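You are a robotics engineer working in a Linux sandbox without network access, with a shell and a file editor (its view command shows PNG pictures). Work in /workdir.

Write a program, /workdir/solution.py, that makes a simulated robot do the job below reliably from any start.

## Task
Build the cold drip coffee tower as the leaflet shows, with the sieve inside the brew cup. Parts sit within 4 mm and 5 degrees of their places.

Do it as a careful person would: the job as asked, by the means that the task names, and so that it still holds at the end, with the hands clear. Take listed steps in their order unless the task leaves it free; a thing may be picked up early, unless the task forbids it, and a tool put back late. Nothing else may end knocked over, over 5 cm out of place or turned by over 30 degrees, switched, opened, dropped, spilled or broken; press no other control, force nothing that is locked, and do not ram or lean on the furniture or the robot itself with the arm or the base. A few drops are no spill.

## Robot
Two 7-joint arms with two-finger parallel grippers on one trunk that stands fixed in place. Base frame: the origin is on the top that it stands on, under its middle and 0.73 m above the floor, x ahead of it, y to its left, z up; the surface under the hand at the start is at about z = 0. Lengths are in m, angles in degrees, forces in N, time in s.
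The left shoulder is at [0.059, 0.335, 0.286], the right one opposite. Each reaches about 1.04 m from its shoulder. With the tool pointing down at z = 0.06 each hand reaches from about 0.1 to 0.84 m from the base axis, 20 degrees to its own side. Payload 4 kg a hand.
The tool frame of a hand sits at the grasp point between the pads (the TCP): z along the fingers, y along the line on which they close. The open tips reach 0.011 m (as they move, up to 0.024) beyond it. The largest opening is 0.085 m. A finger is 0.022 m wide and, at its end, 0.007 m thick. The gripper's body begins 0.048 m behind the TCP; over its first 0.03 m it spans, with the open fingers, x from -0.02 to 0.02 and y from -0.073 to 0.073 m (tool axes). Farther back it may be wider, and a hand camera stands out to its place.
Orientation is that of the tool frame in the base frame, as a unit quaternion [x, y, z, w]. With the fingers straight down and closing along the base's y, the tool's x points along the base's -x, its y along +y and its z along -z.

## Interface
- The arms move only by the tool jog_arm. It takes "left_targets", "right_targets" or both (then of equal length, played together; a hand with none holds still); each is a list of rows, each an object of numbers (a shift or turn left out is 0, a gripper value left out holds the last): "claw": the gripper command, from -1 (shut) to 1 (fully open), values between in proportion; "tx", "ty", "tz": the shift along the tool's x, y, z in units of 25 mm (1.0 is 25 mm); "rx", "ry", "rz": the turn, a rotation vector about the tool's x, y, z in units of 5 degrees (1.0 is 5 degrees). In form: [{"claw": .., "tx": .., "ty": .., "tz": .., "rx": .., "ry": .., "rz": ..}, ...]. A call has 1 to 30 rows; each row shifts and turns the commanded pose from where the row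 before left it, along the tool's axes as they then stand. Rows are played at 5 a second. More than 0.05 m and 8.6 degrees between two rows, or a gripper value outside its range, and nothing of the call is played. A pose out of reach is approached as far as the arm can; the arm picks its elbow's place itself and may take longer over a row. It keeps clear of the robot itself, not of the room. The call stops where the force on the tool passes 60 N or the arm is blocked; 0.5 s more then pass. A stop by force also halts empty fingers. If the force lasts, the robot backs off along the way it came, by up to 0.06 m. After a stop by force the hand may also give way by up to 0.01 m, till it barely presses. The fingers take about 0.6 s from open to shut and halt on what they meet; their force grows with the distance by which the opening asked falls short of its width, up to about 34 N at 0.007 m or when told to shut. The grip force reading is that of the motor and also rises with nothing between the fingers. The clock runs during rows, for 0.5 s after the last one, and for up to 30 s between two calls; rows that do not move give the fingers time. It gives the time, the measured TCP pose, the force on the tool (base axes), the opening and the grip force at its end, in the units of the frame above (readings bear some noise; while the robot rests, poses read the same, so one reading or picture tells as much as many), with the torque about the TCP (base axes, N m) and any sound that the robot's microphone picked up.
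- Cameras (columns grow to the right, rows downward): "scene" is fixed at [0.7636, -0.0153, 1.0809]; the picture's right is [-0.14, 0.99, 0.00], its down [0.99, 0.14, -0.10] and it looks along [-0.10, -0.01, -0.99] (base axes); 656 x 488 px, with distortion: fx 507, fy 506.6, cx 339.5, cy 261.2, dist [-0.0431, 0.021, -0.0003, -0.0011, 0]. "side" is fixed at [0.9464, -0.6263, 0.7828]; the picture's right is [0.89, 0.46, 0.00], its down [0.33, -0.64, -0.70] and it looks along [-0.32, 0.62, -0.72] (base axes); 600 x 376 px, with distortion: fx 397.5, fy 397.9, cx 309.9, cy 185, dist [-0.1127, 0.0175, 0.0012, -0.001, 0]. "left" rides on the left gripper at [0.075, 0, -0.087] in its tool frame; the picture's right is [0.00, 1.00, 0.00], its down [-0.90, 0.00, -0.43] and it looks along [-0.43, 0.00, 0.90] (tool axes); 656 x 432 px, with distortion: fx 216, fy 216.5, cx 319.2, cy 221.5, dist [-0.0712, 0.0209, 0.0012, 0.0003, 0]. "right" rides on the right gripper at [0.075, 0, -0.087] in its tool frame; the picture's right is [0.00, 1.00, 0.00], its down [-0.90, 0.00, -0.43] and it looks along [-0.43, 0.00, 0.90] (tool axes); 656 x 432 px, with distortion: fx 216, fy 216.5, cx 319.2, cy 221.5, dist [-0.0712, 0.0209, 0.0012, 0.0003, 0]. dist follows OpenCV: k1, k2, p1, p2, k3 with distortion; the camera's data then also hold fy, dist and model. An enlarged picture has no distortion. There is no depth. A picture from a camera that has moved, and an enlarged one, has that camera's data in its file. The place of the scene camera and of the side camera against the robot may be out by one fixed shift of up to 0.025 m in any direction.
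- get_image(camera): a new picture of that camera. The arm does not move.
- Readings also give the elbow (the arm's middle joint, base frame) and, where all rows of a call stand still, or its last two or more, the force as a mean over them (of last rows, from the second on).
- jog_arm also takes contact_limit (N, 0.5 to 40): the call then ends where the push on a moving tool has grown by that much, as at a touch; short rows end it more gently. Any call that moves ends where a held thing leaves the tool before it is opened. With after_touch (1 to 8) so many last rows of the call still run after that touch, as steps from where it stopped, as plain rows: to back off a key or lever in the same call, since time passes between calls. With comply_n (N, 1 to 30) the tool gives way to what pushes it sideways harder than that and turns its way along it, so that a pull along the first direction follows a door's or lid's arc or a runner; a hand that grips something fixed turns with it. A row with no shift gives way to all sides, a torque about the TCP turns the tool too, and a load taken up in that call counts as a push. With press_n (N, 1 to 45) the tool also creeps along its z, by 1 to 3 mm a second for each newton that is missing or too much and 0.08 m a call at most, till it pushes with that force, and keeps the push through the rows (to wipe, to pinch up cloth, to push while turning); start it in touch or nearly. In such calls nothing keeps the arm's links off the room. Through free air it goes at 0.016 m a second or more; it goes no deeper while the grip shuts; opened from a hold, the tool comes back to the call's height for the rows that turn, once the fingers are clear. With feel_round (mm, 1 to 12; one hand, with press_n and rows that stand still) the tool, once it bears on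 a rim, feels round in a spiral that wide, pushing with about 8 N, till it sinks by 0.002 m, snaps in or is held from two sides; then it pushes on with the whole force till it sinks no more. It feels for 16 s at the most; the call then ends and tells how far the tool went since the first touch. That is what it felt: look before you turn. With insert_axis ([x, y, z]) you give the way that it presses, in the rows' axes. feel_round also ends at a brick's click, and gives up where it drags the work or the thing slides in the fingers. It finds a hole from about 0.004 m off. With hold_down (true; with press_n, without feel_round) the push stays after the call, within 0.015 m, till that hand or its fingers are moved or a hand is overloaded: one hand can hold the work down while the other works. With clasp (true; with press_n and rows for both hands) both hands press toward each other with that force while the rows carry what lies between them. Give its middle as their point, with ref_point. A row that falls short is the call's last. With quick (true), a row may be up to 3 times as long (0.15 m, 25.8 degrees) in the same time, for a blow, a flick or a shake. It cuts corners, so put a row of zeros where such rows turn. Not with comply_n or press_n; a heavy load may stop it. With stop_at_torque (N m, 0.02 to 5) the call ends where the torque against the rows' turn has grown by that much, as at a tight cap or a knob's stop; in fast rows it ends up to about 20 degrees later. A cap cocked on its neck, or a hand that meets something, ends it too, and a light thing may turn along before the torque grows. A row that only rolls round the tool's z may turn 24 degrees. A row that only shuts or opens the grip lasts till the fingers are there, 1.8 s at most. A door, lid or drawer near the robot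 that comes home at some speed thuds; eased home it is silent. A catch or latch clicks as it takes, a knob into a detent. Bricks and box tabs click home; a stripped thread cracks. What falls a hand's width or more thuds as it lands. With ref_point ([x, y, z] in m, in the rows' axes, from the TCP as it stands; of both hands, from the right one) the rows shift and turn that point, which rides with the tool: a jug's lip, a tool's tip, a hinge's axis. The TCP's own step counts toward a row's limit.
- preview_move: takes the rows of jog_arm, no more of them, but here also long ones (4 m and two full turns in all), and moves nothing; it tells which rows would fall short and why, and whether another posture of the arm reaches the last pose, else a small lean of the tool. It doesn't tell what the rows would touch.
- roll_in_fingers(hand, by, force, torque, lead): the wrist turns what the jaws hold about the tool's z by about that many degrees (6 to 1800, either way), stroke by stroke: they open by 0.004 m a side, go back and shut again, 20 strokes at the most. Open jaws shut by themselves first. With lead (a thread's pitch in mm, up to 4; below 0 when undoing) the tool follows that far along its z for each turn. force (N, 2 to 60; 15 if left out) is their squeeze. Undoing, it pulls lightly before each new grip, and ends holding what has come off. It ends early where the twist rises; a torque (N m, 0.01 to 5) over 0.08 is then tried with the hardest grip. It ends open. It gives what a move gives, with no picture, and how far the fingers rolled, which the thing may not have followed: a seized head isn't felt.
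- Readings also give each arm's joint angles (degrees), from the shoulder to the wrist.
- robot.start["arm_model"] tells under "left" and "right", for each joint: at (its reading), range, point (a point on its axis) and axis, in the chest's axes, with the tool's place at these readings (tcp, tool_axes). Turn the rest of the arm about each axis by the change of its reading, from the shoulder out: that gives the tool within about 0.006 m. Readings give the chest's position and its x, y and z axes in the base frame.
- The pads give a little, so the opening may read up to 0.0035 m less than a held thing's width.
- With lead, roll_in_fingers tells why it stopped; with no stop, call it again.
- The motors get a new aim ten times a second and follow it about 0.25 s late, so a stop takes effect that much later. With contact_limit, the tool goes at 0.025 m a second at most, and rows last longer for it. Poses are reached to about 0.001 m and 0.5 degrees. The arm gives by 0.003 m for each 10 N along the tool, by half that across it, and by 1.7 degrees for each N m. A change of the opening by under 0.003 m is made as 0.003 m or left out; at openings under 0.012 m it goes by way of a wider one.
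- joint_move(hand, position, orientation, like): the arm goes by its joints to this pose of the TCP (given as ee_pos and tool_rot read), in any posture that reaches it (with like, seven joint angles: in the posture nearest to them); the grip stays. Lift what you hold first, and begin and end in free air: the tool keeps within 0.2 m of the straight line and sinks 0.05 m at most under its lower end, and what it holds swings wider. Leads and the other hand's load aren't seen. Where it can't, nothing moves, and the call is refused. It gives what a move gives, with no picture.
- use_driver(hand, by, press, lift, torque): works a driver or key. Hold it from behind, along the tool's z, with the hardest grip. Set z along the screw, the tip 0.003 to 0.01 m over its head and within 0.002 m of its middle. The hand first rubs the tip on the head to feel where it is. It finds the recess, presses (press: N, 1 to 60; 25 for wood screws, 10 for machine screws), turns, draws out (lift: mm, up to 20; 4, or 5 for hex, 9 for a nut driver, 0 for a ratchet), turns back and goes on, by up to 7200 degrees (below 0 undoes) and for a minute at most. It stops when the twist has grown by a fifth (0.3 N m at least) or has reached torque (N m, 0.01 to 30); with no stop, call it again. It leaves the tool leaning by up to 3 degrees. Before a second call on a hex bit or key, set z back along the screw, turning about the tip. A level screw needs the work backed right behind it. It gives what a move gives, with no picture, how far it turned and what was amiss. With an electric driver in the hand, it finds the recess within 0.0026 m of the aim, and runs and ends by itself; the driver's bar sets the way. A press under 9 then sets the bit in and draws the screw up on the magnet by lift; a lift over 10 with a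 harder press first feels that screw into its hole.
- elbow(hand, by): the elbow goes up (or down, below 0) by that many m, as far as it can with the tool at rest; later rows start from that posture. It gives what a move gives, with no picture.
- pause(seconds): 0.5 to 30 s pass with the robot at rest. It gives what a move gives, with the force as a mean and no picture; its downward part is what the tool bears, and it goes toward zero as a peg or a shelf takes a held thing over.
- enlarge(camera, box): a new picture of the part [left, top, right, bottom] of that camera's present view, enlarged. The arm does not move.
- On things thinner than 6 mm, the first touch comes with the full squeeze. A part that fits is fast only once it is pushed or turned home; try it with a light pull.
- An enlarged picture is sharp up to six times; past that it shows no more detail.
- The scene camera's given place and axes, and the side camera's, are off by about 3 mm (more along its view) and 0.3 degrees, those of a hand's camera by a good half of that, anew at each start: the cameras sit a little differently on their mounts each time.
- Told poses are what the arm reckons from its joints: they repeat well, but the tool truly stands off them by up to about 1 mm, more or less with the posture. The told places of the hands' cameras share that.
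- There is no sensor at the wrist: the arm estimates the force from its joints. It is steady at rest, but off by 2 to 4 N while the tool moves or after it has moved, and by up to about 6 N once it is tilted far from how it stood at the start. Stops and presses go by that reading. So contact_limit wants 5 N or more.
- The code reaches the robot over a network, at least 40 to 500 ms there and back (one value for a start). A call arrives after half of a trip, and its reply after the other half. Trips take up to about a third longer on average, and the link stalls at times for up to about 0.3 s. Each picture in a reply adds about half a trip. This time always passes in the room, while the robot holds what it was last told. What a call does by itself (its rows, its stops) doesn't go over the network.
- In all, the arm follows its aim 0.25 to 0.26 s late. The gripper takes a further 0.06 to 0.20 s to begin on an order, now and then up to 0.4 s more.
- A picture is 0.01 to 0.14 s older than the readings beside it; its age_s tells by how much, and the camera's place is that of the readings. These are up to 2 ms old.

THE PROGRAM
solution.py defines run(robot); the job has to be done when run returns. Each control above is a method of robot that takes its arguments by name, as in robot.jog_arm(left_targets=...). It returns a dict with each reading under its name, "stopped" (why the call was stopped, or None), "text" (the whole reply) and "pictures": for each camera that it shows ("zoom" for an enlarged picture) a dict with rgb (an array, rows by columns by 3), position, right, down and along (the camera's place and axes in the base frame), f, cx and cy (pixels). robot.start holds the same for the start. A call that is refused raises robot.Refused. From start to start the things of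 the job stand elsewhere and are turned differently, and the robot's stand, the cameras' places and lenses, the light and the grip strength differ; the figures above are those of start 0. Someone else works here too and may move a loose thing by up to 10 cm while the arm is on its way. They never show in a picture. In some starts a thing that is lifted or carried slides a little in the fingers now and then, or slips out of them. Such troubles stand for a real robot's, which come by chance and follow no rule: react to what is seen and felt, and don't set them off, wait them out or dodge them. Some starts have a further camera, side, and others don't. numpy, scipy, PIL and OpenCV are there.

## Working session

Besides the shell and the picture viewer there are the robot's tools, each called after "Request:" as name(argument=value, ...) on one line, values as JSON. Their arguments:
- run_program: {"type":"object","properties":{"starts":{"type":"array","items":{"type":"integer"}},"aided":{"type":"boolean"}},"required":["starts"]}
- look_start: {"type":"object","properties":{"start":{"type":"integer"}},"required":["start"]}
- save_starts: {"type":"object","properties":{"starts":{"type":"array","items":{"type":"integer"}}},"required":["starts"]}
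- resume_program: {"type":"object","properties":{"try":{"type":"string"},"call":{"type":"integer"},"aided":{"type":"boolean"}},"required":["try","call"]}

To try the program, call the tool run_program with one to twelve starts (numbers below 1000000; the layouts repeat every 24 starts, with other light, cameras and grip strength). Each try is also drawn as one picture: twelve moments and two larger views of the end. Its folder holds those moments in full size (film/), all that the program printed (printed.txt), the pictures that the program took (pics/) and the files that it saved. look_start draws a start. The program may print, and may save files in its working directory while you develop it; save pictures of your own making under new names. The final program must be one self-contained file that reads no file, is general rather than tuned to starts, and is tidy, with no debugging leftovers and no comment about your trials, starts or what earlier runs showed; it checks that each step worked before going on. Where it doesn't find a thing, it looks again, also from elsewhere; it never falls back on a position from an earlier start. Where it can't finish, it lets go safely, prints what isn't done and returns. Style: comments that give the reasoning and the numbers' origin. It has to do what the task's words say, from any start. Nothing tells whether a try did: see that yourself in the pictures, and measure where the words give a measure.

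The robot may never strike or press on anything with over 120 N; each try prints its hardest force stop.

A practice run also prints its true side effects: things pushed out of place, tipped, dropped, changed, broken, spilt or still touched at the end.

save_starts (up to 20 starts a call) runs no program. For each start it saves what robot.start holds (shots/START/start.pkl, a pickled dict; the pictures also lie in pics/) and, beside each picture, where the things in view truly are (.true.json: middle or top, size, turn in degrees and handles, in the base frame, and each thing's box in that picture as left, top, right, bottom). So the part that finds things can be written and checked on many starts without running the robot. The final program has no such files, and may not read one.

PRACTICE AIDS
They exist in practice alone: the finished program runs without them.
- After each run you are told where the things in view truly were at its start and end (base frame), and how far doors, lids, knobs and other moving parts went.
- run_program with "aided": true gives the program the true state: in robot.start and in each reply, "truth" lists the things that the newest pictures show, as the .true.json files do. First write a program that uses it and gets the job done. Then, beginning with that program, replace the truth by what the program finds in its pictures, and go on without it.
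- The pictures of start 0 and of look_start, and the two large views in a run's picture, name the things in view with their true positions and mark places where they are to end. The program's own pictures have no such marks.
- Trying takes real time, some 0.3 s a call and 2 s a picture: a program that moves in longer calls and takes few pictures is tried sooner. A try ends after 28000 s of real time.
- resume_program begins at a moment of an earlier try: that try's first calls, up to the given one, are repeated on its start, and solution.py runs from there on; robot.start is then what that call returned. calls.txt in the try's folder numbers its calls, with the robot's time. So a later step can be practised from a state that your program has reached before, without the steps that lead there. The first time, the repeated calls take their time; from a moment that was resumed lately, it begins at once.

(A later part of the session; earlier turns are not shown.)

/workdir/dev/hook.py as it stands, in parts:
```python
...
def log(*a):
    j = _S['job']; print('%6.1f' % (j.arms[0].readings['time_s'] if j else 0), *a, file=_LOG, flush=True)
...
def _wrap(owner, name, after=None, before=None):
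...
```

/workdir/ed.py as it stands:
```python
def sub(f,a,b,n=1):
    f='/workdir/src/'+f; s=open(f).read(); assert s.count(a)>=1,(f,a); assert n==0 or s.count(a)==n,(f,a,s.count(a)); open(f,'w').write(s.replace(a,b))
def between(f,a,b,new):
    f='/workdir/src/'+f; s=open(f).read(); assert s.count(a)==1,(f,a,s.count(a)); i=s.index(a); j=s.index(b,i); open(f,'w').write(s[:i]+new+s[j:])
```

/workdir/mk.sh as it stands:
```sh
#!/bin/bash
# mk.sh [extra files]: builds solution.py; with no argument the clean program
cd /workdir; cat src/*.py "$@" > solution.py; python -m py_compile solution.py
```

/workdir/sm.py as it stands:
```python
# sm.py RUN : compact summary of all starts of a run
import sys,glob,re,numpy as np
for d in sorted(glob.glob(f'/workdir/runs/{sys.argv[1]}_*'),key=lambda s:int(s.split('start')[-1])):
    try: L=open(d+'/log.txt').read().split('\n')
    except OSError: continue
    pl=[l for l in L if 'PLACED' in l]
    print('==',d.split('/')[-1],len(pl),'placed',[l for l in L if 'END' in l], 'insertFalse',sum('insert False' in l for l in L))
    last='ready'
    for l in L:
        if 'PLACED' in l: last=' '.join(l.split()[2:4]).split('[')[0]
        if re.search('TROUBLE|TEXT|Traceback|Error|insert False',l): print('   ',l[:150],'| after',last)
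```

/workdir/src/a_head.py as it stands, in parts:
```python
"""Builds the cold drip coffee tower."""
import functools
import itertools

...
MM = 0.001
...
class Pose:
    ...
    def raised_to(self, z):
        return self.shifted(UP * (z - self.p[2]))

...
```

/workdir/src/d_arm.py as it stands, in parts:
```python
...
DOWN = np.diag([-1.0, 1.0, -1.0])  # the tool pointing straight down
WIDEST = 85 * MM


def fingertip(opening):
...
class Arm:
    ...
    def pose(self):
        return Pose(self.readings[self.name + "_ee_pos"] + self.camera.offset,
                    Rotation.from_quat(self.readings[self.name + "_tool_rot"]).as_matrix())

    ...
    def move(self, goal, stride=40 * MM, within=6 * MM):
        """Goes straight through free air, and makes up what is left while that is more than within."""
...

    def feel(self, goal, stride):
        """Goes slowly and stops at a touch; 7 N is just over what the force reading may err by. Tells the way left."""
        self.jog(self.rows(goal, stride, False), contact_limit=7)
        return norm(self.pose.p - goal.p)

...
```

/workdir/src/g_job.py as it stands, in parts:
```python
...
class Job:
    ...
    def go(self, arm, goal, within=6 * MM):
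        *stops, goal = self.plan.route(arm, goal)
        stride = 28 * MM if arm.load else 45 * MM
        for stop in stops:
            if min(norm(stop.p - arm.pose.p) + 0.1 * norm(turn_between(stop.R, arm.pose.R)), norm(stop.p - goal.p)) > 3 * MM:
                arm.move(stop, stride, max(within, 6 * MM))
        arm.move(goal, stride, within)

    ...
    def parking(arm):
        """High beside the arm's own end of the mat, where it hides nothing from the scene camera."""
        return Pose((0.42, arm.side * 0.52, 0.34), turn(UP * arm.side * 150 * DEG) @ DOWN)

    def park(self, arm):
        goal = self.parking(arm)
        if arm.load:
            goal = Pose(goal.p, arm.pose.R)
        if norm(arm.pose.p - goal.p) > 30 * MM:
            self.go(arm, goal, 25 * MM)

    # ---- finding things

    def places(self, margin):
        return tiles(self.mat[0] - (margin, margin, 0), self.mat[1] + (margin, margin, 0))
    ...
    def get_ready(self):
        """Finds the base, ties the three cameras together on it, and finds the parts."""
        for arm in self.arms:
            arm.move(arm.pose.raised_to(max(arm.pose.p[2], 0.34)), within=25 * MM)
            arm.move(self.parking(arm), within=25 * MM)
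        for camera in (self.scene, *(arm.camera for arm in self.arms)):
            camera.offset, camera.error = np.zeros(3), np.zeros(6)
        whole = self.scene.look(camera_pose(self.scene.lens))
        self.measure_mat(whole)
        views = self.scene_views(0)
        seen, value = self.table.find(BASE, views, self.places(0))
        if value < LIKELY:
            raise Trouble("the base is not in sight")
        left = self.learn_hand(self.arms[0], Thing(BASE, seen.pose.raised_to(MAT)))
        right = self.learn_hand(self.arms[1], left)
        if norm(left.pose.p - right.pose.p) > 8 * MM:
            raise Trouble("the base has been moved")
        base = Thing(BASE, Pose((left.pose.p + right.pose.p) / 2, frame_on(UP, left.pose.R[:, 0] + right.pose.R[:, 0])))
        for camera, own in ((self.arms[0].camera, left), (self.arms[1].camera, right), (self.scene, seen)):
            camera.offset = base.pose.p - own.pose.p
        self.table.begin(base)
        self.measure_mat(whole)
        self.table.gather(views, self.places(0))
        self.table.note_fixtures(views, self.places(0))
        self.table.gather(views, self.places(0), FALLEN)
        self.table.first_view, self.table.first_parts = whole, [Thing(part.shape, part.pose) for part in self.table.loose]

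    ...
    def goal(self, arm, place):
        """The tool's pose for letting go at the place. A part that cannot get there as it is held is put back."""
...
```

```bash
cd /workdir && cat > e1.py <<'E'
from ed import *
sub('a_head.py','import functools\n','import contextlib\nimport functools\n')
sub('d_arm.py','''    def feel(self, goal, stride):''','''    def unwind(self, goal):
        """If the shoulder or the wrist stands the other way round, where it soon meets a stop, goes there by the joints."""
        angles = self.readings[self.name + "_joint angles"]
        if abs(angles[0]) > 90 or min(angles[1], angles[5]) < 0:
            with contextlib.suppress(self.robot.Refused):  # it is tried again whenever the arm is parked
                self.readings.update(self.robot.joint_move(
                    hand=self.name, position=(goal.p - self.camera.offset).tolist(),
                    orientation=Rotation.from_matrix(goal.R).as_quat().tolist(), like=ELBOW_UP))

    def feel(self, goal, stride):''')
sub('d_arm.py','''WIDEST = 85 * MM
''','''WIDEST = 85 * MM
ELBOW_UP = [-27, 13, 0, 85, 0, 82, 58]  # either arm's joint angles when it is parked with the elbow straight up
''')
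sub('g_job.py','''            self.go(arm, goal, 25 * MM)

    # ---- finding''','''            self.go(arm, goal, 25 * MM)
        if not arm.load:
            arm.unwind(goal)

    # ---- finding''')
sub('g_job.py','''            arm.move(arm.pose.raised_to(max(arm.pose.p[2], 0.34)), within=25 * MM)
''','''            arm.move(arm.pose.raised_to(max(arm.pose.p[2], 0.34)), within=25 * MM)
            arm.unwind(self.parking(arm))
''')
E
python e1.py && cat >> dev/hook.py <<'E'
_wrap(Arm, 'unwind', lambda r, b, dt, self, g: list(b) != list(self.readings[self.name + '_joint angles']) and log('TEXT UNWIND', self.name, b, self.readings[self.name + '_joint angles'], self.pose.p, self.readings['text'][:150]), lambda self, g: list(self.readings[self.name + '_joint angles']))
E
./mk.sh dev/hook.py
```

```text
(no output)
```

Request:
run_program(starts=[26,81,36,37,80,59], aided=true)

```text
start 26: the program ran to its end; ended at 909 s after 604 calls; force stops 0; side effects: none; picture: runs/023_start26/film.png
truly, at the start (base frame, m): long post middle [0.695, -0.275, 0.085], turned 90.0 degrees; short post middle [0.695, 0.225, 0.058], turned 90.0 degrees; long post middle [0.695, -0.335, 0.085], turned 90.0 degrees; short post middle [0.695, 0.285, 0.058], turned 90.0 degrees; long post middle [0.695, -0.395, 0.085], turned 90.0 degrees; short post middle [0.695, 0.345, 0.058], turned 90.0 degrees; wooden ring middle [0.525, -0.345, 0.023], turned 90.0 degrees; wooden ring middle [0.525, 0.295, 0.023], turned 90.0 degrees; small carafe middle [0.488, -0.211, 0.049], turned -97.0 degrees; steel brew cup middle [0.59, -0.19, 0.038], turned 90.0 degrees; coffee sieve middle [0.663, -0.195, 0.03], turned 110.0 degrees; white drip dish middle [0.59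, 0.14, 0.019], turned 90.0 degrees; blue water reservoir middle [0.48, 0.14, 0.061], turned 90.0 degrees; reservoir lid middle [0.721, 0.108, 0.018], turned 110.0 degrees; brass valve rod middle [0.704, 0.026, 0.057], turned 90.0 degrees; coffee tower leaflet middle [0.254, -0.243, 0.133], turned 87.0 degrees
truly, at the end (base frame, m): long post middle [0.58, 0.027, 0.09], turned 120.0 degrees; short post middle [0.579, -0.077, 0.202], turned 30.0 degrees; long post middle [0.58, -0.076, 0.09], turned 150.0 degrees; short post middle [0.58, 0.026, 0.202], turned 44.0 degrees; long post middle [0.49, -0.025, 0.09], turned 135.0 degrees; short post middle [0.49, -0.025, 0.202], turned 60.0 degrees; wooden ring middle [0.55, -0.025, 0.148], turned -150.0 degrees; wooden ring middle [0.55, -0.025, 0.242], turned -150.0 degrees; small carafe middle [0.55, -0.025, 0.069], turned -84.0 degrees; steel brew cup middle [0.55, -0.025, 0.15], turned 105.0 degrees; coffee sieve middle [0.549, -0.025, 0.146], turned 128.0 degrees; white drip dish middle [0.55, -0.025, 0.184], turned 76.0 degrees; blue water reservoir middle [0.549, -0.025, 0.269], turned 75.0 degrees; reservoir lid middle [0.549, -0.025, 0.324], turned 125.0 degrees; brass valve rod middle [0.549, -0.025, 0.302], turned 134.0 degrees; coffee tower leaflet middle [0.254, -0.243, 0.133], turned 87.0 degrees
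The tower is built.

start 81: the program ran to its end; ended at 996 s after 614 calls; force stops 0; side effects: none; picture: runs/023_start81/film.png
truly, at the start (base frame, m): long post middle [0.695, -0.275, 0.085], turned 90.0 degrees; short post middle [0.695, 0.225, 0.058], turned 90.0 degrees; long post middle [0.695, -0.335, 0.085], turned 90.0 degrees; short post middle [0.695, 0.285, 0.058], turned 90.0 degrees; long post middle [0.695, -0.395, 0.085], turned 90.0 degrees; short post middle [0.695, 0.345, 0.058], turned 90.0 degrees; wooden ring middle [0.525, -0.345, 0.023], turned 90.0 degrees; wooden ring middle [0.525, 0.295, 0.023], turned 90.0 degrees; small carafe middle [0.493, -0.178, 0.049], turned 178.0 degrees; steel brew cup middle [0.59, -0.19, 0.038], turned 90.0 degrees; coffee sieve middle [0.692, -0.199, 0.03], turned 132.0 degrees; white drip dish middle [0.623, 0.147, 0.019], turned 175.0 degrees; blue water reservoir middle [0.546, 0.122, 0.06], turned 7.0 degrees; reservoir lid middle [0.702, -0.057, 0.018], turned -141.0 degrees; brass valve rod middle [0.704, 0.026, 0.057], turned 90.0 degrees; coffee tower leaflet middle [0.268, -0.199, 0.133], turned 97.0 degrees
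truly, at the end (base frame, m): long post middle [0.58, 0.026, 0.09], turned 120.0 degrees; short post middle [0.58, 0.026, 0.202], turned 104.0 degrees; long post middle [0.58, -0.077, 0.09], turned 151.0 degrees; short post middle [0.49, -0.025, 0.202], turned 53.0 degrees; long post middle [0.49, -0.025, 0.09], turned 121.0 degrees; short post middle [0.58, -0.077, 0.202], turned 75.0 degrees; wooden ring middle [0.55, -0.025, 0.148], turned -150.0 degrees; wooden ring middle [0.55, -0.025, 0.242], turned -30.0 degrees; small carafe middle [0.55, -0.025, 0.069], turned -167.0 degrees; steel brew cup middle [0.55, -0.025, 0.15], turned 105.0 degrees; coffee sieve middle [0.551, -0.024, 0.146], turned 150.0 degrees; white drip dish middle [0.55, -0.025, 0.184], turned -3.0 degrees; blue water reservoir middle [0.549, -0.025, 0.269], turned 96.0 degrees; reservoir lid middle [0.548, -0.025, 0.324], turned 174.0 degrees; brass valve rod middle [0.549, -0.025, 0.302], turned 120.0 degrees; coffee tower leaflet middle [0.268, -0.199, 0.133], turned 97.0 degrees
Trouble: the hand met something on its way to the dish.
The tower is built.

start 36: the program ran to its end; ended at 1008 s after 602 calls; force stops 0; side effects: none; picture: runs/023_start36/film.png
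truly, at the start (base frame, m): long post middle [0.695, -0.325, 0.085], turned 90.0 degrees; short post middle [0.695, 0.175, 0.058], turned 90.0 degrees; long post middle [0.695, -0.385, 0.085], turned 90.0 degrees; short post middle [0.695, 0.235, 0.058], turned 90.0 degrees; long post middle [0.695, -0.445, 0.085], turned 90.0 degrees; short post middle [0.695, 0.295, 0.058], turned 90.0 degrees; wooden ring middle [0.525, -0.395, 0.023], turned 90.0 degrees; wooden ring middle [0.525, 0.245, 0.023], turned 90.0 degrees; small carafe middle [0.48, -0.24, 0.049], turned 90.0 degrees; steel brew cup middle [0.563, -0.253, 0.038], turned 90.0 degrees; coffee sieve middle [0.703, -0.165, 0.03], turned 68.0 degrees; white drip dish middle [0.588, 0.06, 0.019], turned 87.0 degrees; blue water reservoir middle [0.48, 0.09, 0.061], turned 90.0 degrees; reservoir lid middle [0.725, 0.099, 0.018], turned 53.0 degrees; brass valve rod middle [0.704, -0.024, 0.057], turned 90.0 degrees; coffee tower leaflet middle [0.238, -0.259, 0.133], turned 90.0 degrees
truly, at the end (base frame, m): long post middle [0.58, -0.127, 0.09], turned 91.0 degrees; short post middle [0.58, -0.023, 0.202], turned 90.0 degrees; long post middle [0.49, -0.075, 0.09], turned 135.0 degrees; short post middle [0.49, -0.075, 0.202], turned 60.0 degrees; long post middle [0.58, -0.024, 0.09], turned 91.0 degrees; short post middle [0.58, -0.127, 0.202], turned 76.0 degrees; wooden ring middle [0.549, -0.076, 0.242], turned 90.0 degrees; wooden ring middle [0.55, -0.075, 0.148], turned 90.0 degrees; small carafe middle [0.551, -0.076, 0.069], turned 104.0 degrees; steel brew cup middle [0.55, -0.076, 0.15], turned 106.0 degrees; coffee sieve middle [0.549, -0.076, 0.146], turned 81.0 degrees; white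 drip dish middle [0.55, -0.076, 0.184], turned -122.0 degrees; blue water reservoir middle [0.549, -0.076, 0.269], turned 75.0 degrees; reservoir lid middle [0.549, -0.075, 0.324], turned 23.0 degrees; brass valve rod middle [0.55, -0.075, 0.302], turned 135.0 degrees; coffee tower leaflet middle [0.238, -0.259, 0.133], turned 90.0 degrees
The tower is built.

start 37: the program ran to its end; ended at 1080 s after 603 calls; force stops 0; side effects: none; picture: runs/023_start37/film.png
truly, at the start (base frame, m): long post middle [0.695, -0.175, 0.085], turned 90.0 degrees; short post middle [0.695, 0.325, 0.058], turned 90.0 degrees; long post middle [0.695, -0.235, 0.085], turned 90.0 degrees; short post middle [0.695, 0.385, 0.058], turned 90.0 degrees; long post middle [0.695, -0.295, 0.085], turned 90.0 degrees; short post middle [0.695, 0.445, 0.058], turned 90.0 degrees; wooden ring middle [0.525, -0.245, 0.023], turned 90.0 degrees; wooden ring middle [0.525, 0.395, 0.023], turned 90.0 degrees; small carafe middle [0.48, -0.09, 0.049], turned 90.0 degrees; steel brew cup middle [0.61, -0.103, 0.038], turned 113.0 degrees; coffee sieve middle [0.696, -0.114, 0.03], turned -75.0 degrees; white drip dish middle [0.595, 0.198, 0.019], turned -91.0 degrees; blue water reservoir middle [0.478, 0.228, 0.061], turned -42.0 degrees; reservoir lid middle [0.733, 0.24, 0.018], turned -95.0 degrees; brass valve rod middle [0.704, 0.126, 0.057], turned 90.0 degrees; tower base middle [0.55, 0.075, 0.021], turned 90.0 degrees
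truly, at the end (base frame, m): long post middle [0.58, 0.023, 0.09], turned 90.0 degrees; short post middle [0.58, 0.023, 0.202], turned 90.0 degrees; long post middle [0.58, 0.127, 0.09], turned 76.0 degrees; short post middle [0.58, 0.127, 0.202], turned 105.0 degrees; long post middle [0.49, 0.075, 0.09], turned 120.0 degrees; short post middle [0.49, 0.075, 0.202], turned 44.0 degrees; wooden ring middle [0.549, 0.075, 0.242], turned -31.0 degrees; wooden ring middle [0.55, 0.075, 0.148], turned -29.0 degrees; small carafe middle [0.55, 0.075, 0.069], turned 105.0 degrees; steel brew cup middle [0.549, 0.075, 0.15], turned 128.0 degrees; coffee sieve middle [0.55, 0.075, 0.146], turned -42.0 degrees; white drip dish middle [0.549, 0.075, 0.184], turned 121.0 degrees; blue water reservoir middle [0.549, 0.076, 0.269], turned -87.0 degrees; reservoir lid middle [0.548, 0.076, 0.324], turned -110.0 degrees; brass valve rod middle [0.548, 0.076, 0.302], turned 134.0 degrees
The tower is built.

start 80: the program ran to its end; ended at 935 s after 600 calls; force stops 0; side effects: none; picture: runs/023_start80/film.png
truly, at the start (base frame, m): long post middle [0.695, -0.275, 0.085], turned 90.0 degrees; short post middle [0.695, 0.225, 0.058], turned 90.0 degrees; long post middle [0.695, -0.335, 0.085], turned 90.0 degrees; short post middle [0.695, 0.285, 0.058], turned 90.0 degrees; long post middle [0.695, -0.395, 0.085], turned 90.0 degrees; short post middle [0.695, 0.345, 0.058], turned 90.0 degrees; wooden ring middle [0.525, -0.345, 0.023], turned 90.0 degrees; wooden ring middle [0.525, 0.295, 0.023], turned 90.0 degrees; small carafe middle [0.508, -0.217, 0.049], turned -93.0 degrees; steel brew cup middle [0.59, -0.19, 0.038], turned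 90.0 degrees; coffee sieve middle [0.691, -0.086, 0.03], turned 92.0 degrees; white drip dish middle [0.625, 0.131, 0.019], turned 169.0 degrees; blue water reservoir middle [0.48, 0.14, 0.061], turned 90.0 degrees; reservoir lid middle [0.708, 0.147, 0.018], turned -101.0 degrees; brass valve rod middle [0.704, 0.026, 0.057], turned 90.0 degrees; coffee tower leaflet middle [0.278, -0.172, 0.133], turned 95.0 degrees
truly, at the end (base frame, m): long post middle [0.58, 0.027, 0.09], turned 105.0 degrees; short post middle [0.58, -0.077, 0.202], turned 30.0 degrees; long post middle [0.58, -0.077, 0.09], turned 135.0 degrees; short post middle [0.49, -0.025, 0.202], turned 60.0 degrees; long post middle [0.49, -0.025, 0.09], turned 120.0 degrees; short post middle [0.579, 0.027, 0.202], turned 90.0 degrees; wooden ring middle [0.55, -0.025, 0.148], turned 90.0 degrees; wooden ring middle [0.55, -0.026, 0.242], turned -150.0 degrees; small carafe middle [0.55, -0.025, 0.069], turned -78.0 degrees; steel brew cup middle [0.55, -0.026, 0.15], turned 120.0 degrees; coffee sieve middle [0.55, -0.026, 0.146], turned 120.0 degrees; white drip dish middle [0.55, -0.025, 0.184], turned 154.0 degrees; blue water reservoir middle [0.55, -0.025, 0.269], turned 90.0 degrees; reservoir lid middle [0.55, -0.024, 0.324], turned -147.0 degrees; brass valve rod middle [0.55, -0.024, 0.302], turned 120.0 degrees
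The tower is built.

start 59: the program ran to its end; ended at 1062 s after 660 calls; force stops 0; side effects: none; picture: runs/023_start59/film.png
truly, at the start (base frame, m): long post middle [0.695, -0.175, 0.085], turned 90.0 degrees; short post middle [0.695, 0.325, 0.058], turned 90.0 degrees; long post middle [0.695, -0.235, 0.085], turned 90.0 degrees; short post middle [0.695, 0.385, 0.058], turned 90.0 degrees; long post middle [0.695, -0.295, 0.085], turned 90.0 degrees; short post middle [0.695, 0.445, 0.058], turned 90.0 degrees; wooden ring middle [0.525, -0.245, 0.023], turned 90.0 degrees; wooden ring middle [0.525, 0.395, 0.023], turned 90.0 degrees; small carafe middle [0.484, -0.116, 0.049], turned -99.0 degrees; steel brew cup middle [0.617, -0.114, 0.038], turned 4.0 degrees; coffee sieve middle [0.712, -0.127, 0.03], turned -95.0 degrees; white drip dish middle [0.624, 0.231, 0.019], turned -168.0 degrees; blue water reservoir middle [0.578, 0.182, 0.037], turned -116.0 degrees; reservoir lid middle [0.71, 0.261, 0.018], turned 0.0 degrees; brass valve rod middle [0.704, 0.126, 0.057], turned 90.0 degrees; coffee tower leaflet middle [0.236, -0.038, 0.133], turned 76.0 degrees
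truly, at the end (base frame, m): long post middle [0.58, 0.023, 0.09], turned 90.0 degrees; short post middle [0.374, 0.018, 0.015], turned -28.0 degrees; long post middle [0.58, 0.127, 0.09], turned 148.0 degrees; short post middle [0.491, 0.188, 0.019], turned 129.0 degrees; long post middle [0.49, 0.075, 0.09], turned 135.0 degrees; short post middle [0.595, -0.051, 0.019], turned 91.0 degrees; wooden ring middle [0.408, -0.071, 0.011], turned -50.0 degrees; wooden ring middle [0.55, 0.075, 0.148], turned -30.0 degrees; small carafe middle [0.55, 0.074, 0.069], turned -99.0 degrees; steel brew cup middle [0.549, 0.075, 0.15], turned 33.0 degrees; coffee sieve middle [0.549, 0.075, 0.146], turned 22.0 degrees; white drip dish middle [0.549, 0.075, 0.184], turned 178.0 degrees; blue water reservoir middle [0.728, 0.072, 0.038], turned 61.0 degrees; reservoir lid middle [0.551, 0.147, 0.162], turned -21.0 degrees; brass valve rod middle [0.719, 0.201, 0.014], turned 147.0 degrees
The tower is built.
```

View /workdir/runs/023_start59/film.png

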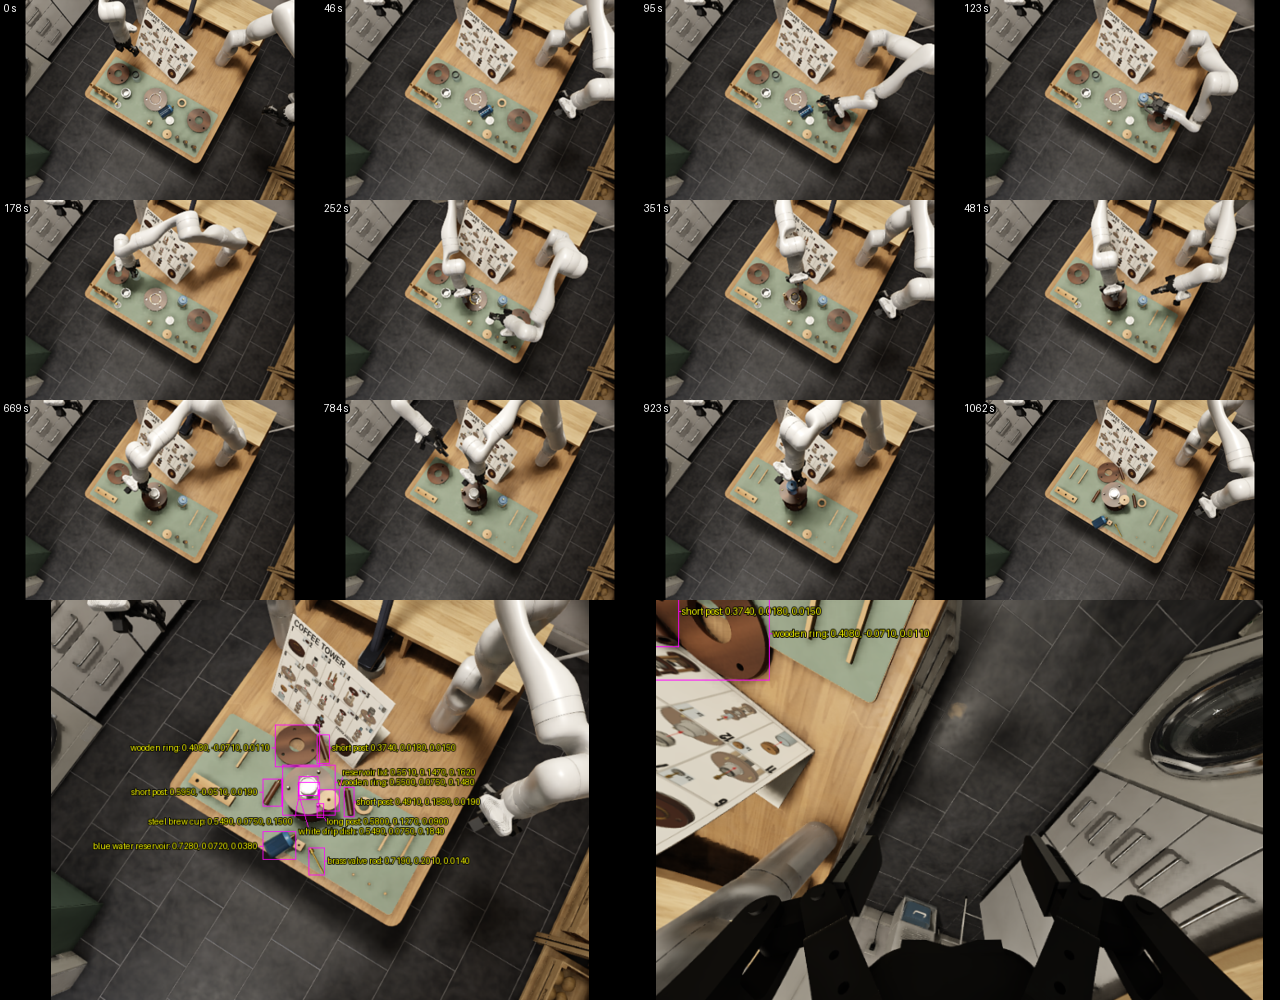

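```bash
cd /workdir; python sm.py 023; tail -42 runs/023_start59/log.txt | cut -c1-220; tail -14 runs/023_start59/calls.txt | cut -c1-250; ls runs/023_start59/film
```

```text
== 023_start26 15 placed [' 909.3 END real 1345 rss 451 MB'] insertFalse 0
      14.6 TEXT UNWIND right [125.7, -30.5, 78.1, 98.2, 29.8, 88.9, 129.9] [-26.2, 13.1, 2.5, 85.3, -0.6, 81.6, 58.8] [ 0.42 -0.52  0.34] time_s: 14.6 | after ready
== 023_start36 15 placed ['1007.4 END real 1460 rss 455 MB'] insertFalse 0
    1003.5 TEXT UNWIND left [-164.7, -24.6, -109.6, 84.3, -23.3, 87.3, 84.3] [-27.6, 13.2, 0.5, 85.0, -0.1, 81.7, 58.4] [0.42 0.52 0.34] time_s: 1003.5 | after rod 
== 023_start37 15 placed ['1079.4 END real 1490 rss 440 MB'] insertFalse 0
== 023_start59 15 placed ['1062.0 END real 1543 rss 440 MB'] insertFalse 0
     967.3     TEXT  ['heard: thud, thud'] | after reservoir 
     974.6     TEXT  ['heard: thud'] | after reservoir 
     977.0     TEXT  ['heard: thud'] | after reservoir 
    1050.5     TEXT  ['heard: thud, thud'] | after lid 
== 023_start80 15 placed [' 935.3 END real 1368 rss 447 MB'] insertFalse 0
== 023_start81 15 placed [' 995.6 END real 1426 rss 450 MB'] insertFalse 0
      14.7 TEXT UNWIND right [121.1, -29.2, 75.0, 97.3, 28.2, 90.7, 132.4] [-26.1, 13.1, 2.2, 85.3, -0.3, 81.5, 58.3] [ 0.42 -0.52  0.34] time_s: 14.7 | after ready
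     504.8 TROUBLE the hand met something on its way to the dish | after sieve 
 965.1       TRUTH blue water reservoir [503.  41. 293.] tilt 145
 965.1   locate d094 lid [549.5  74.3 328.5] tilt 1.1 moved [-0.05  0.1  -0.01] 1.7deg agr [0.72 0.56] shifts [ 0.03 -0.1   0.57] [-0.14 -0.25  0.2 ] 0.2s
 967.3     TEXT  ['heard: thud, thud']
 967.3       TRUTH short post [374.  18.  16.] tilt 98
 967.3       TRUTH short post [516. 125. 163.] tilt 90
 967.3       TRUTH short post [595. -51.  19.] tilt 90
 967.3       TRUTH wooden ring [408. -71.  11.] tilt 175
 967.3       TRUTH blue water reservoir [726.  69.  38.] tilt 91
 971.2   feel left left 0.9 F [1.3 1.8 0.3] j [ 57  23  40  78 -13  67  -2] 
 971.2   locate d095 lid [549.   74.4 315.9] tilt 0.9 moved [0.4  0.28 0.17] 1.1deg agr [0.7  0.54] shifts [ 0.09  0.1  -0.3 ] [0.46 0.06 0.22] 0.2s
 971.2   insert True miss 0.9
 974.6     TEXT  ['heard: thud']
 974.6   grip left 66.0 -> 65.7 0.0
 974.6       TRUTH short post [512. 136. 163.] tilt 90
 974.6       TRUTH reservoir lid [553. 128. 176.] tilt 46
 977.0     TEXT  ['heard: thud']
 977.0       TRUTH short post [491. 188.  19.] tilt 90
 977.0       TRUTH reservoir lid [551. 147. 162.] tilt 0
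 979.2   locate d096 lid [548.4  74.2 315.6] tilt 0.6 moved [ 0.09  0.02 -0.05] 0.6deg agr [0.29 0.43] shifts [-0.06  0.02 -0.07] [ 0.09 -0.27  0.13] 0.2s
 979.2 PLACED lid [548.3  74.3 315.6] tilt 0.0 off [-1.22 -0.95] cpu 6 real 1443
 979.2 SNAP s0615_step14.pkl
 979.2 CHOOSE ('left', 'rod [705.3 125.2   8.6] tilt 0.0', 'tilt 15', array([  2.44,   0.  , 112.12]), 'slack', 0.008, 'cost 3.39') 1.7s
 987.4   grip left 32.0 -> 31.6 0.0
 996.2   locate d097 rod [704.6 125.    9.2] tilt 0.7 moved [-1.33 -0.13  0.54] 0.7deg agr [0.71 0.75] shifts [0. 0. 0.] [0. 0. 0.] 0.2s
1000.8   locate d098 rod [704.6 125.4   6.9] tilt 0.7 moved [ 0.01  0.41 -2.29] 0.0deg agr [0.78] shifts [0. 0. 0.] 0.0s
1004.1   feel left left 0.5 F [-0.2  2.   0.7] j [ 22  52  20  64 -32  59  65] 
1006.4   grip left 0.0 -> 16.0 25.6
1024.9   grip right 85.0 -> 85.2 0.1
1024.9   locate d099 rod [549.6  74.1 363.9] tilt 0.8 moved [ 0.15 -0.02 -0.25] 0.8deg agr [0.76 0.9 ] shifts [ 0.26 -0.17  0.5 ] [ 0.05  0.04 -0.22] 0.2s
1030.3   locate d100 rod [548.   73.6 340.1] tilt 0.2 moved [-0.02 -0.05 -0.03] 0.4deg agr [0.78 0.87] shifts [-0.1  -0.09  0.37] [ 0.38  0.32 -0.26] 0.2s
1044.7   feel left left 1.4 F [0.4 1.2 0.5] j [ 48  24  34  70 -17  76  15] 
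1044.7   locate d101 rod [546.8  75.7 253.8] tilt 0.4 moved [-0.1   0.62  0.11] 0.7deg agr [0.7  0.87] shifts [0.2  0.08 0.37] [-0.11 -0.06  0.05] 0.2s
1044.7   insert True miss 1.7
1048.1   grip left 24.0 -> 23.7 0.1
1048.1       TRUTH brass valve rod [550.  77. 233.] tilt 2
1050.5     TEXT  ['heard: thud, thud']
1050.5       TRUTH brass valve rod [719. 201.  14.] tilt 86
1052.8   locate d102 rod [548.4  76.2 254. ] tilt 1.2 moved [0.14 0.65 0.33] 1.2deg agr [0.34 0.37] shifts [-0.13 -0.02  0.19] [ 0.05  0.13 -0.12] 0.2s
1052.8 PLACED rod [548.4  75.2 253.6] tilt 0.0 off [-1.16  0.01] cpu 7 real 1537
1052.8 SNAP s0658_step15.pkl
1057.8     move left [0.42 0.52 0.34] err 2.3 mm 0.36 deg j [  8  16  48  86 -11  83  71] pred [-11  83  69] strain 0.00
1062.0 END real 1543 rss 440 MB
647 1033.8 s jog_arm
648 1034.8 s jog_arm
649 1041.5 s jog_arm
650 1044.7 s jog_arm
651 1044.8 s enlarge
652 1045.0 s enlarge
653 1047.1 s jog_arm
654 1048.1 s jog_arm
655 1050.5 s jog_arm
656 1052.8 s jog_arm
657 1052.9 s enlarge
658 1053.1 s enlarge
659 1057.8 s jog_arm
660 1062.0 s jog_arm
00_0s.png
01_46s.png
02_95s.png
03_123s.png
04_178s.png
05_252s.png
06_351s.png
07_481s.png
08_669s.png
09_784s.png
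10_923s.png
11_1062s.png
```

```bash
cd /workdir && grep -n "PLACED ring" runs/023_start59/log.txt | tail -1; awk '$1>880 && $1<968' runs/023_start59/log.txt | cut -c1-220; awk '$2>945 && $2<972' runs/023_start59/calls.txt | cut -c1-250; cat devlib.py; ls runs/023_start59/ | grep -E "d09|s05|s06"; ls runs/023_start59/pics | tail -30
```

```text
260: 858.2 PLACED ring [549.6  75.2 238.6] tilt 0.0 off [ 0.04 -0.04] cpu 5 real 1194
 881.3   feel left left 0.7 F [ 0.8  1.8 -0.7] j [ 40  33  36 115 -28  33  -2] 
 884.1   grip left 0.0 -> 59.5 25.8
 889.8       TRUTH blue water reservoir [482. 239. 353.] tilt 180
 892.6       TRUTH blue water reservoir [550.  76. 356.] tilt 180
 897.7   grip right 85.0 -> 85.2 0.1
 897.7   locate d086 reservoir [549.6  75.9 277.4] tilt 0.6 moved [0.25 0.28 0.08] 0.7deg agr [0.64 0.74] shifts [-0.24  0.12 -0.  ] [ 0.23 -0.57  0.44] 0.3s
 900.9       TRUTH blue water reservoir [549.  75. 333.] tilt 180
 900.9   locate d087 reservoir [549.2  74.9 253.9] tilt 0.2 moved [0.09 0.04 0.1 ] 0.4deg agr [0.63 0.63] shifts [-0.25  0.11 -0.1 ] [ 0.3  -0.39  0.29] 0.3s
 909.3   feel left left 0.8 F [1.3 1.6 0.1] j [ 49  30  38  70 -19  77   1] 
 909.3       TRUTH blue water reservoir [550.  75. 298.] tilt 180
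 909.3   locate d088 reservoir [549.8  74.5 219. ] tilt 0.2 moved [-0.22  0.19 -0.29] 0.3deg agr [0.65 0.66] shifts [-0.21  0.06 -0.11] [ 0.5  -0.48  0.4 ] 0.2s
 909.3   insert True miss 0.6
 912.1   grip left 67.5 -> 68.0 0.1
 916.7   locate d089 reservoir [549.2  75.  218.7] tilt 0.2 moved [ 0.31 -0.09  0.12] 0.2deg agr [0.63 0.64] shifts [-0.14  0.05 -0.27] [ 0.09 -0.25  0.35] 0.3s
 916.7 PLACED reservoir [549.3  74.9 218.6] tilt 0.0 off [-0.24 -0.31] cpu 4 real 1275
 916.7 SNAP s0573_step13.pkl
 916.7 CHOOSE ('left', 'lid [711.  260.3   8.6] tilt 0.0', 'tilt 8', array([ 0.56,  0.  , 28.98]), 'slack', 0.008, 'cost 2.43') 0.7s
 923.7   grip left 76.0 -> 76.0 0.0
 930.7   locate d090 lid [710.6 260.2  10. ] tilt 0.2 moved [-0.39 -0.13  1.42] 0.2deg agr [0.92 0.84] shifts [0. 0. 0.] [0. 0. 0.] 0.2s
 930.7   confirm - [('rod', 0.62)]  []
 933.3   locate d091 lid [710.8 260.   10.2] tilt 0.2 moved [ 0.2  -0.19  0.12] 0.0deg agr [0.92] shifts [0. 0. 0.] 0.0s
 936.6   feel left left 0.7 F [1.5 1.4 0.7] j [ 24  60  37  67 -36  56  -1] 
 940.4   grip left 0.0 -> 58.0 25.7
 949.7       TRUTH blue water reservoir [537.  66. 304.] tilt 164
 954.5   grip right 85.0 -> 85.2 0.0
 954.5   locate d092 lid [549.2  74.7 353.5] tilt 0.4 moved [-0.17 -0.41 -0.26] 0.2deg agr [0.79 0.87] shifts [-0.18  0.04  0.15] [0.16 0.05 0.11] 0.3s
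 958.0       TRUTH short post [478.  62. 203.] tilt 10
 958.0       TRUTH long post [577. 123.  90.] tilt 4
 958.0       TRUTH short post [569. 113. 204.] tilt 10
 958.0       TRUTH short post [568.   9. 203.] tilt 10
 958.0       TRUTH wooden ring [534.  56. 245.] tilt 1
 958.0       TRUTH wooden ring [545.  68. 149.] tilt 1
 958.0       TRUTH steel brew cup [544.  69. 151.] tilt 1
 958.0       TRUTH coffee sieve [544.  68. 147.] tilt 1
 958.0       TRUTH white drip dish [544.  68. 185.] tilt 1
 958.0       TRUTH blue water reservoir [526.  52. 301.] tilt 179
 960.1     move left [0.55 0.08 0.36] err 2.5 mm 0.57 deg j [ 48  30  39  62 -19  86   1] pred [-17  86  -1] strain 0.00
 960.1       TRUTH long post [573.  19.  91.] tilt 6
 960.1       TRUTH short post [463.  58. 202.] tilt 22
 960.1       TRUTH short post [553. 110. 207.] tilt 22
 960.1       TRUTH long post [484.  72.  90.] tilt 6
 960.1       TRUTH short post [553.   6. 203.] tilt 21
 960.1       TRUTH wooden ring [510.  49. 245.] tilt 3
 960.1       TRUTH wooden ring [539.  68. 150.] tilt 3
 960.1       TRUTH steel brew cup [538.  68. 153.] tilt 3
 960.1       TRUTH coffee sieve [538.  68. 149.] tilt 3
 960.1       TRUTH white drip dish [537.  66. 187.] tilt 3
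 960.1       TRUTH blue water reservoir [515.  48. 303.] tilt 166
 960.1   locate d093 lid [546.9  74.6 331.5] tilt 10.4 moved [0.2  0.27 4.86] 9.9deg agr [0.7  0.44] shifts [ 0.15 -0.08  0.18] [-0.09 -0.09  0.06] 0.2s
 963.2       TRUTH short post [454.  53. 199.] tilt 36
 963.2       TRUTH short post [536. 107. 205.] tilt 29
 963.2       TRUTH short post [547.   5. 201.] tilt 30
 963.2       TRUTH wooden ring [493.  44. 242.] tilt 5
 963.2       TRUTH blue water reservoir [501.  45. 296.] tilt 150
 965.1       TRUTH short post [454.  49. 197.] tilt 41
 965.1       TRUTH short post [512. 103. 164.] tilt 90
 965.1       TRUTH wooden ring [490.  39. 240.] tilt 8
 965.1       TRUTH blue water reservoir [503.  41. 293.] tilt 145
 965.1   locate d094 lid [549.5  74.3 328.5] tilt 1.1 moved [-0.05  0.1  -0.01] 1.7deg agr [0.72 0.56] shifts [ 0.03 -0.1   0.57] [-0.14 -0.25  0.2 ] 0.2s
 967.3     TEXT  ['heard: thud, thud']
 967.3       TRUTH short post [374.  18.  16.] tilt 98
 967.3       TRUTH short post [516. 125. 163.] tilt 90
 967.3       TRUTH short post [595. -51.  19.] tilt 90
 967.3       TRUTH wooden ring [408. -71.  11.] tilt 175
 967.3       TRUTH blue water reservoir [726.  69.  38.] tilt 91
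589 946.5 s jog_arm
590 949.7 s jog_arm
591 953.6 s jog_arm
592 954.5 s jog_arm
593 954.6 s enlarge
594 954.8 s enlarge
595 958.0 s jog_arm
596 959.1 s jog_arm
597 960.1 s jog_arm
598 960.2 s enlarge
599 960.5 s enlarge
600 963.2 s jog_arm
601 965.1 s jog_arm
602 965.2 s enlarge
603 965.4 s enlarge
604 967.3 s jog_arm
605 968.4 s jog_arm
606 969.4 s jog_arm
607 971.2 s jog_arm
608 971.4 s enlarge
609 971.5 s enlarge
import pickle,glob,json,sys,time,os
for f in sorted(glob.glob('/workdir/src/*.py')): exec(compile(open(f).read(),f,'exec'))
from PIL import Image,ImageDraw
np.set_printoptions(precision=4,suppress=True,linewidth=200)
def overlay(view,things,others=(),up=1,gamma=0.7,label='',sp=5):
    im=cv2.resize((view.rgb**gamma*255).astype(np.uint8),None,fx=up,fy=up,interpolation=cv2.INTER_CUBIC)
    if things:
        pts,tg=view.marks(things,others,sp); px=view.project(pts)
        m,_,w=view.misses(pts,tg,things[0].middle,2.5)
        for p,cc in zip(px,w):
            cv2.circle(im,tuple(np.round(((p+0.5)*up-0.5)*16).astype(int)),int(12*up**0.5),(0,0,255) if cc>0.4 else (255,0,0),-1,cv2.LINE_AA,4)
    cv2.putText(im,label,(3,14),0,0.5,(255,255,0),1)
    return im
def sheet(ims,cols,out='pics/m.png',maxw=2000):
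    w=max(i.shape[1] for i in ims);h=max(i.shape[0] for i in ims)
    W=np.zeros((h*((len(ims)+cols-1)//cols),w*cols,3),np.uint8)
    for k,i in enumerate(ims): W[h*(k//cols):h*(k//cols)+i.shape[0],w*(k%cols):w*(k%cols)+i.shape[1]]=i
    W=Image.fromarray(W)
    if W.width>maxw: W=W.resize((maxw,int(W.height*maxw/W.width)),Image.LANCZOS)
    W.save(out)
def fitcircle(views,thing,r,z,freez=True,reach=6,others=()):
    pose=thing.pose
    for rc in(reach,4,3,2,2):
        A=[];B=[]
        for v in views:
            w=around(90); P=pose.at(UP*z+r*w)
            # visibility is judged at the model's nearest corner
            c=thing.shape.outline[np.argmin(norm(thing.shape.outline-(r,z)))]
            ok=v.shows(pose.at(UP*c[1]+c[0]*w),[thing,*others])&v.frames(P)
            P=P[ok];w=w[ok]@pose.R.T
            if not len(P): continue
            m,S,W=v.misses(P,np.cross(pose.axis,w),pose.p,rc); g=S[:,:3]; W=np.sqrt(W)
            A.append(np.c_[(g*w).sum(1),g@pose.axis]*W[:,None]);B.append(m*W)
        if not A: return None
        A=np.concatenate(A);B=np.concatenate(B)
        if not freez: A[:,1]=0
        x=np.linalg.solve(A.T@A+np.eye(2)*1e5,A.T@B); r+=x[0];z+=x[1]
    return round(float(r*1000),2),round(float(z*1000),2),round(float(np.std(B-A@x)),2),len(B)

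SHAPES={s.name:s for s in (BASE,CARAFE,LONG_POST,RING,CUP,SIEVE,DISH,SHORT_POST,RESERVOIR,LID,ROD,STAND,PEG,RACK,BLOCK,BARS)}
TRUE={'long post':LONG_POST,'short post':SHORT_POST,'wooden ring':RING,'small carafe':CARAFE,'steel brew cup':CUP,'coffee sieve':SIEVE,'white drip dish':DISH,'blue water reservoir':RESERVOIR,'reservoir lid':LID,'brass valve rod':ROD}
class FakeRobot:
    def __init__(s,start): s.start=start
def shot(n,cam='scene',up=1):
    st=pickle.load(open(f'/workdir/shots/{n}/start.pkl','rb')); p=dict(st['pictures'][cam]); c=Camera(FakeRobot(st),cam)
    K=np.array([[p['f'],0,p['cx']],[0,p.get('fy',p['f']),p['cy']],[0,0,1]]); h,w=p['rgb'].shape[:2]
    N=np.array([[p['f']*up,0,(p['cx']+.5)*up-.5],[0,p['f']*up,(p['cy']+.5)*up-.5],[0,0,1]])
    m=cv2.initUndistortRectifyMap(K,np.array(p.get('dist',[0]*5),float),None,N,(int(w*up),int(h*up)),cv2.CV_32FC1)
    p.update(rgb=cv2.remap(np.asarray(p['rgb']),*m,cv2.INTER_CUBIC),f=N[0,0],cx=N[0,2],cy=N[1,2])
    truth=json.load(open(f'/workdir/shots/{n}/pics/000_{cam}.true.json'))['things']
    return View(p,c),truth,st
def true_things(truth):
    out=[]
    for t in truth:
        s=TRUE.get(t['name'])
        if s and t['tilt']<3: out.append(Thing(s,Pose((*t['centre'][:2],t['foot_top_z'][0]),turn(UP*np.pi))))
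    return out
class Cam: pass
def th(t): return Thing(SHAPES[t[0]],Pose(t[1],t[2]))
def vw(d,cams=None):
    c=(cams or {}).get(d['name']) or Cam(); c.name=d['name']; c.error=d['error']; c.offset=d['offset']; c.mat=d['mat']
    hands=[]
    for p,R,lo,hi in d['hands']:
        h=Hand(Pose(p,R),0.05); h.low,h.high=lo,hi; hands.append(h)
    p=dict(d['pic']); p['rgb']=cv2.imdecode(p['rgb'],cv2.IMREAD_UNCHANGED)
    v=View(p,c,hands); v.shift=d['shift']; return v
def load(path):
    d=pickle.load(open(glob.glob(path+'*')[0],'rb'))
    if 'views' in d: d['views']=[vw(v) for v in d['views']]
    for k in ('thing','found'):
        if k in d: d[k]=th(d[k])
    for k in ('others','before','tower','fixtures','loose','things','all'):
        if k in d: d[k]=[th(t) for t in d[k]]
    return d
def zoom(run,n,cam):
    p=json.load(open(f'/workdir/runs/{run}/pics/{n:03d}_zoom.json')); p={k:np.array(v) if isinstance(v,list) else v for k,v in p.items()}
    p['rgb']=np.array(Image.open(f'/workdir/runs/{run}/pics/{n:03d}_zoom.png').convert('RGB')); return View(p,cam)
def blank(name='left'):
    c=Cam(); c.name=name; c.error=np.zeros(6); c.offset=np.zeros(3); c.mat=np.array([.62,.66,.59]); return c
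import io
class _Up(pickle.Unpickler):
    def find_class(self,m,n): return Trouble if n=='Refused' else super().find_class(m,n)
    def persistent_load(self, i):
        if i[0] == 'robot': return None
        if i[0] == 'refused': return Trouble
        if i[0] == 'zip': return np.frombuffer(__import__('zlib').decompress(i[1]),np.uint8).reshape(i[2])/np.float32(255)
        if i[0] == 'image': return np.zeros(i[1], np.uint8)
        if i[0] == 'class': return globals()[i[1]]
        return next(s for s in globals().values() if isinstance(s, Shape) and s.name == i[1])
def snap(run,key):
    f=sorted(glob.glob(f'/workdir/runs/{run}/s*{key}*pkl'))[0]
    job=_Up(open(f,'rb')).load()
    vars(job.table).setdefault("back",0.42)
    for k,v in vars(Table()).items(): vars(job.table).setdefault(k,v)
    return job
def desc(t): return '%s %s tilt %.1f' % (t.shape.name, np.round(t.pose.p * 1000, 1), angle(t.pose.axis, UP) / DEG)
d090_loc_lid.pkl
d091_loc_lid.pkl
d092_loc_lid.pkl
d093_loc_lid.pkl
d094_loc_lid.pkl
d095_loc_lid.pkl
d096_loc_lid.pkl
d097_loc_rod.pkl
d098_loc_rod.pkl
d099_loc_rod.pkl
s0500_step11.pkl
s0536_step12.pkl
s0573_step13.pkl
s0615_step14.pkl
s0658_step15.pkl
661_zoom.json
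661_zoom.png
662_zoom.json
662_zoom.png
667_zoom.json
667_zoom.png
668_zoom.json
668_zoom.png
673_zoom.json
673_zoom.png
677_zoom.json
677_zoom.png
681_zoom.json
681_zoom.png
693_zoom.json
693_zoom.png
694_zoom.json
694_zoom.png
698_zoom.json
698_zoom.png
699_zoom.json
699_zoom.png
705_zoom.json
705_zoom.png
706_zoom.json
706_zoom.png
711_zoom.json
711_zoom.png
712_zoom.json
712_zoom.png
```

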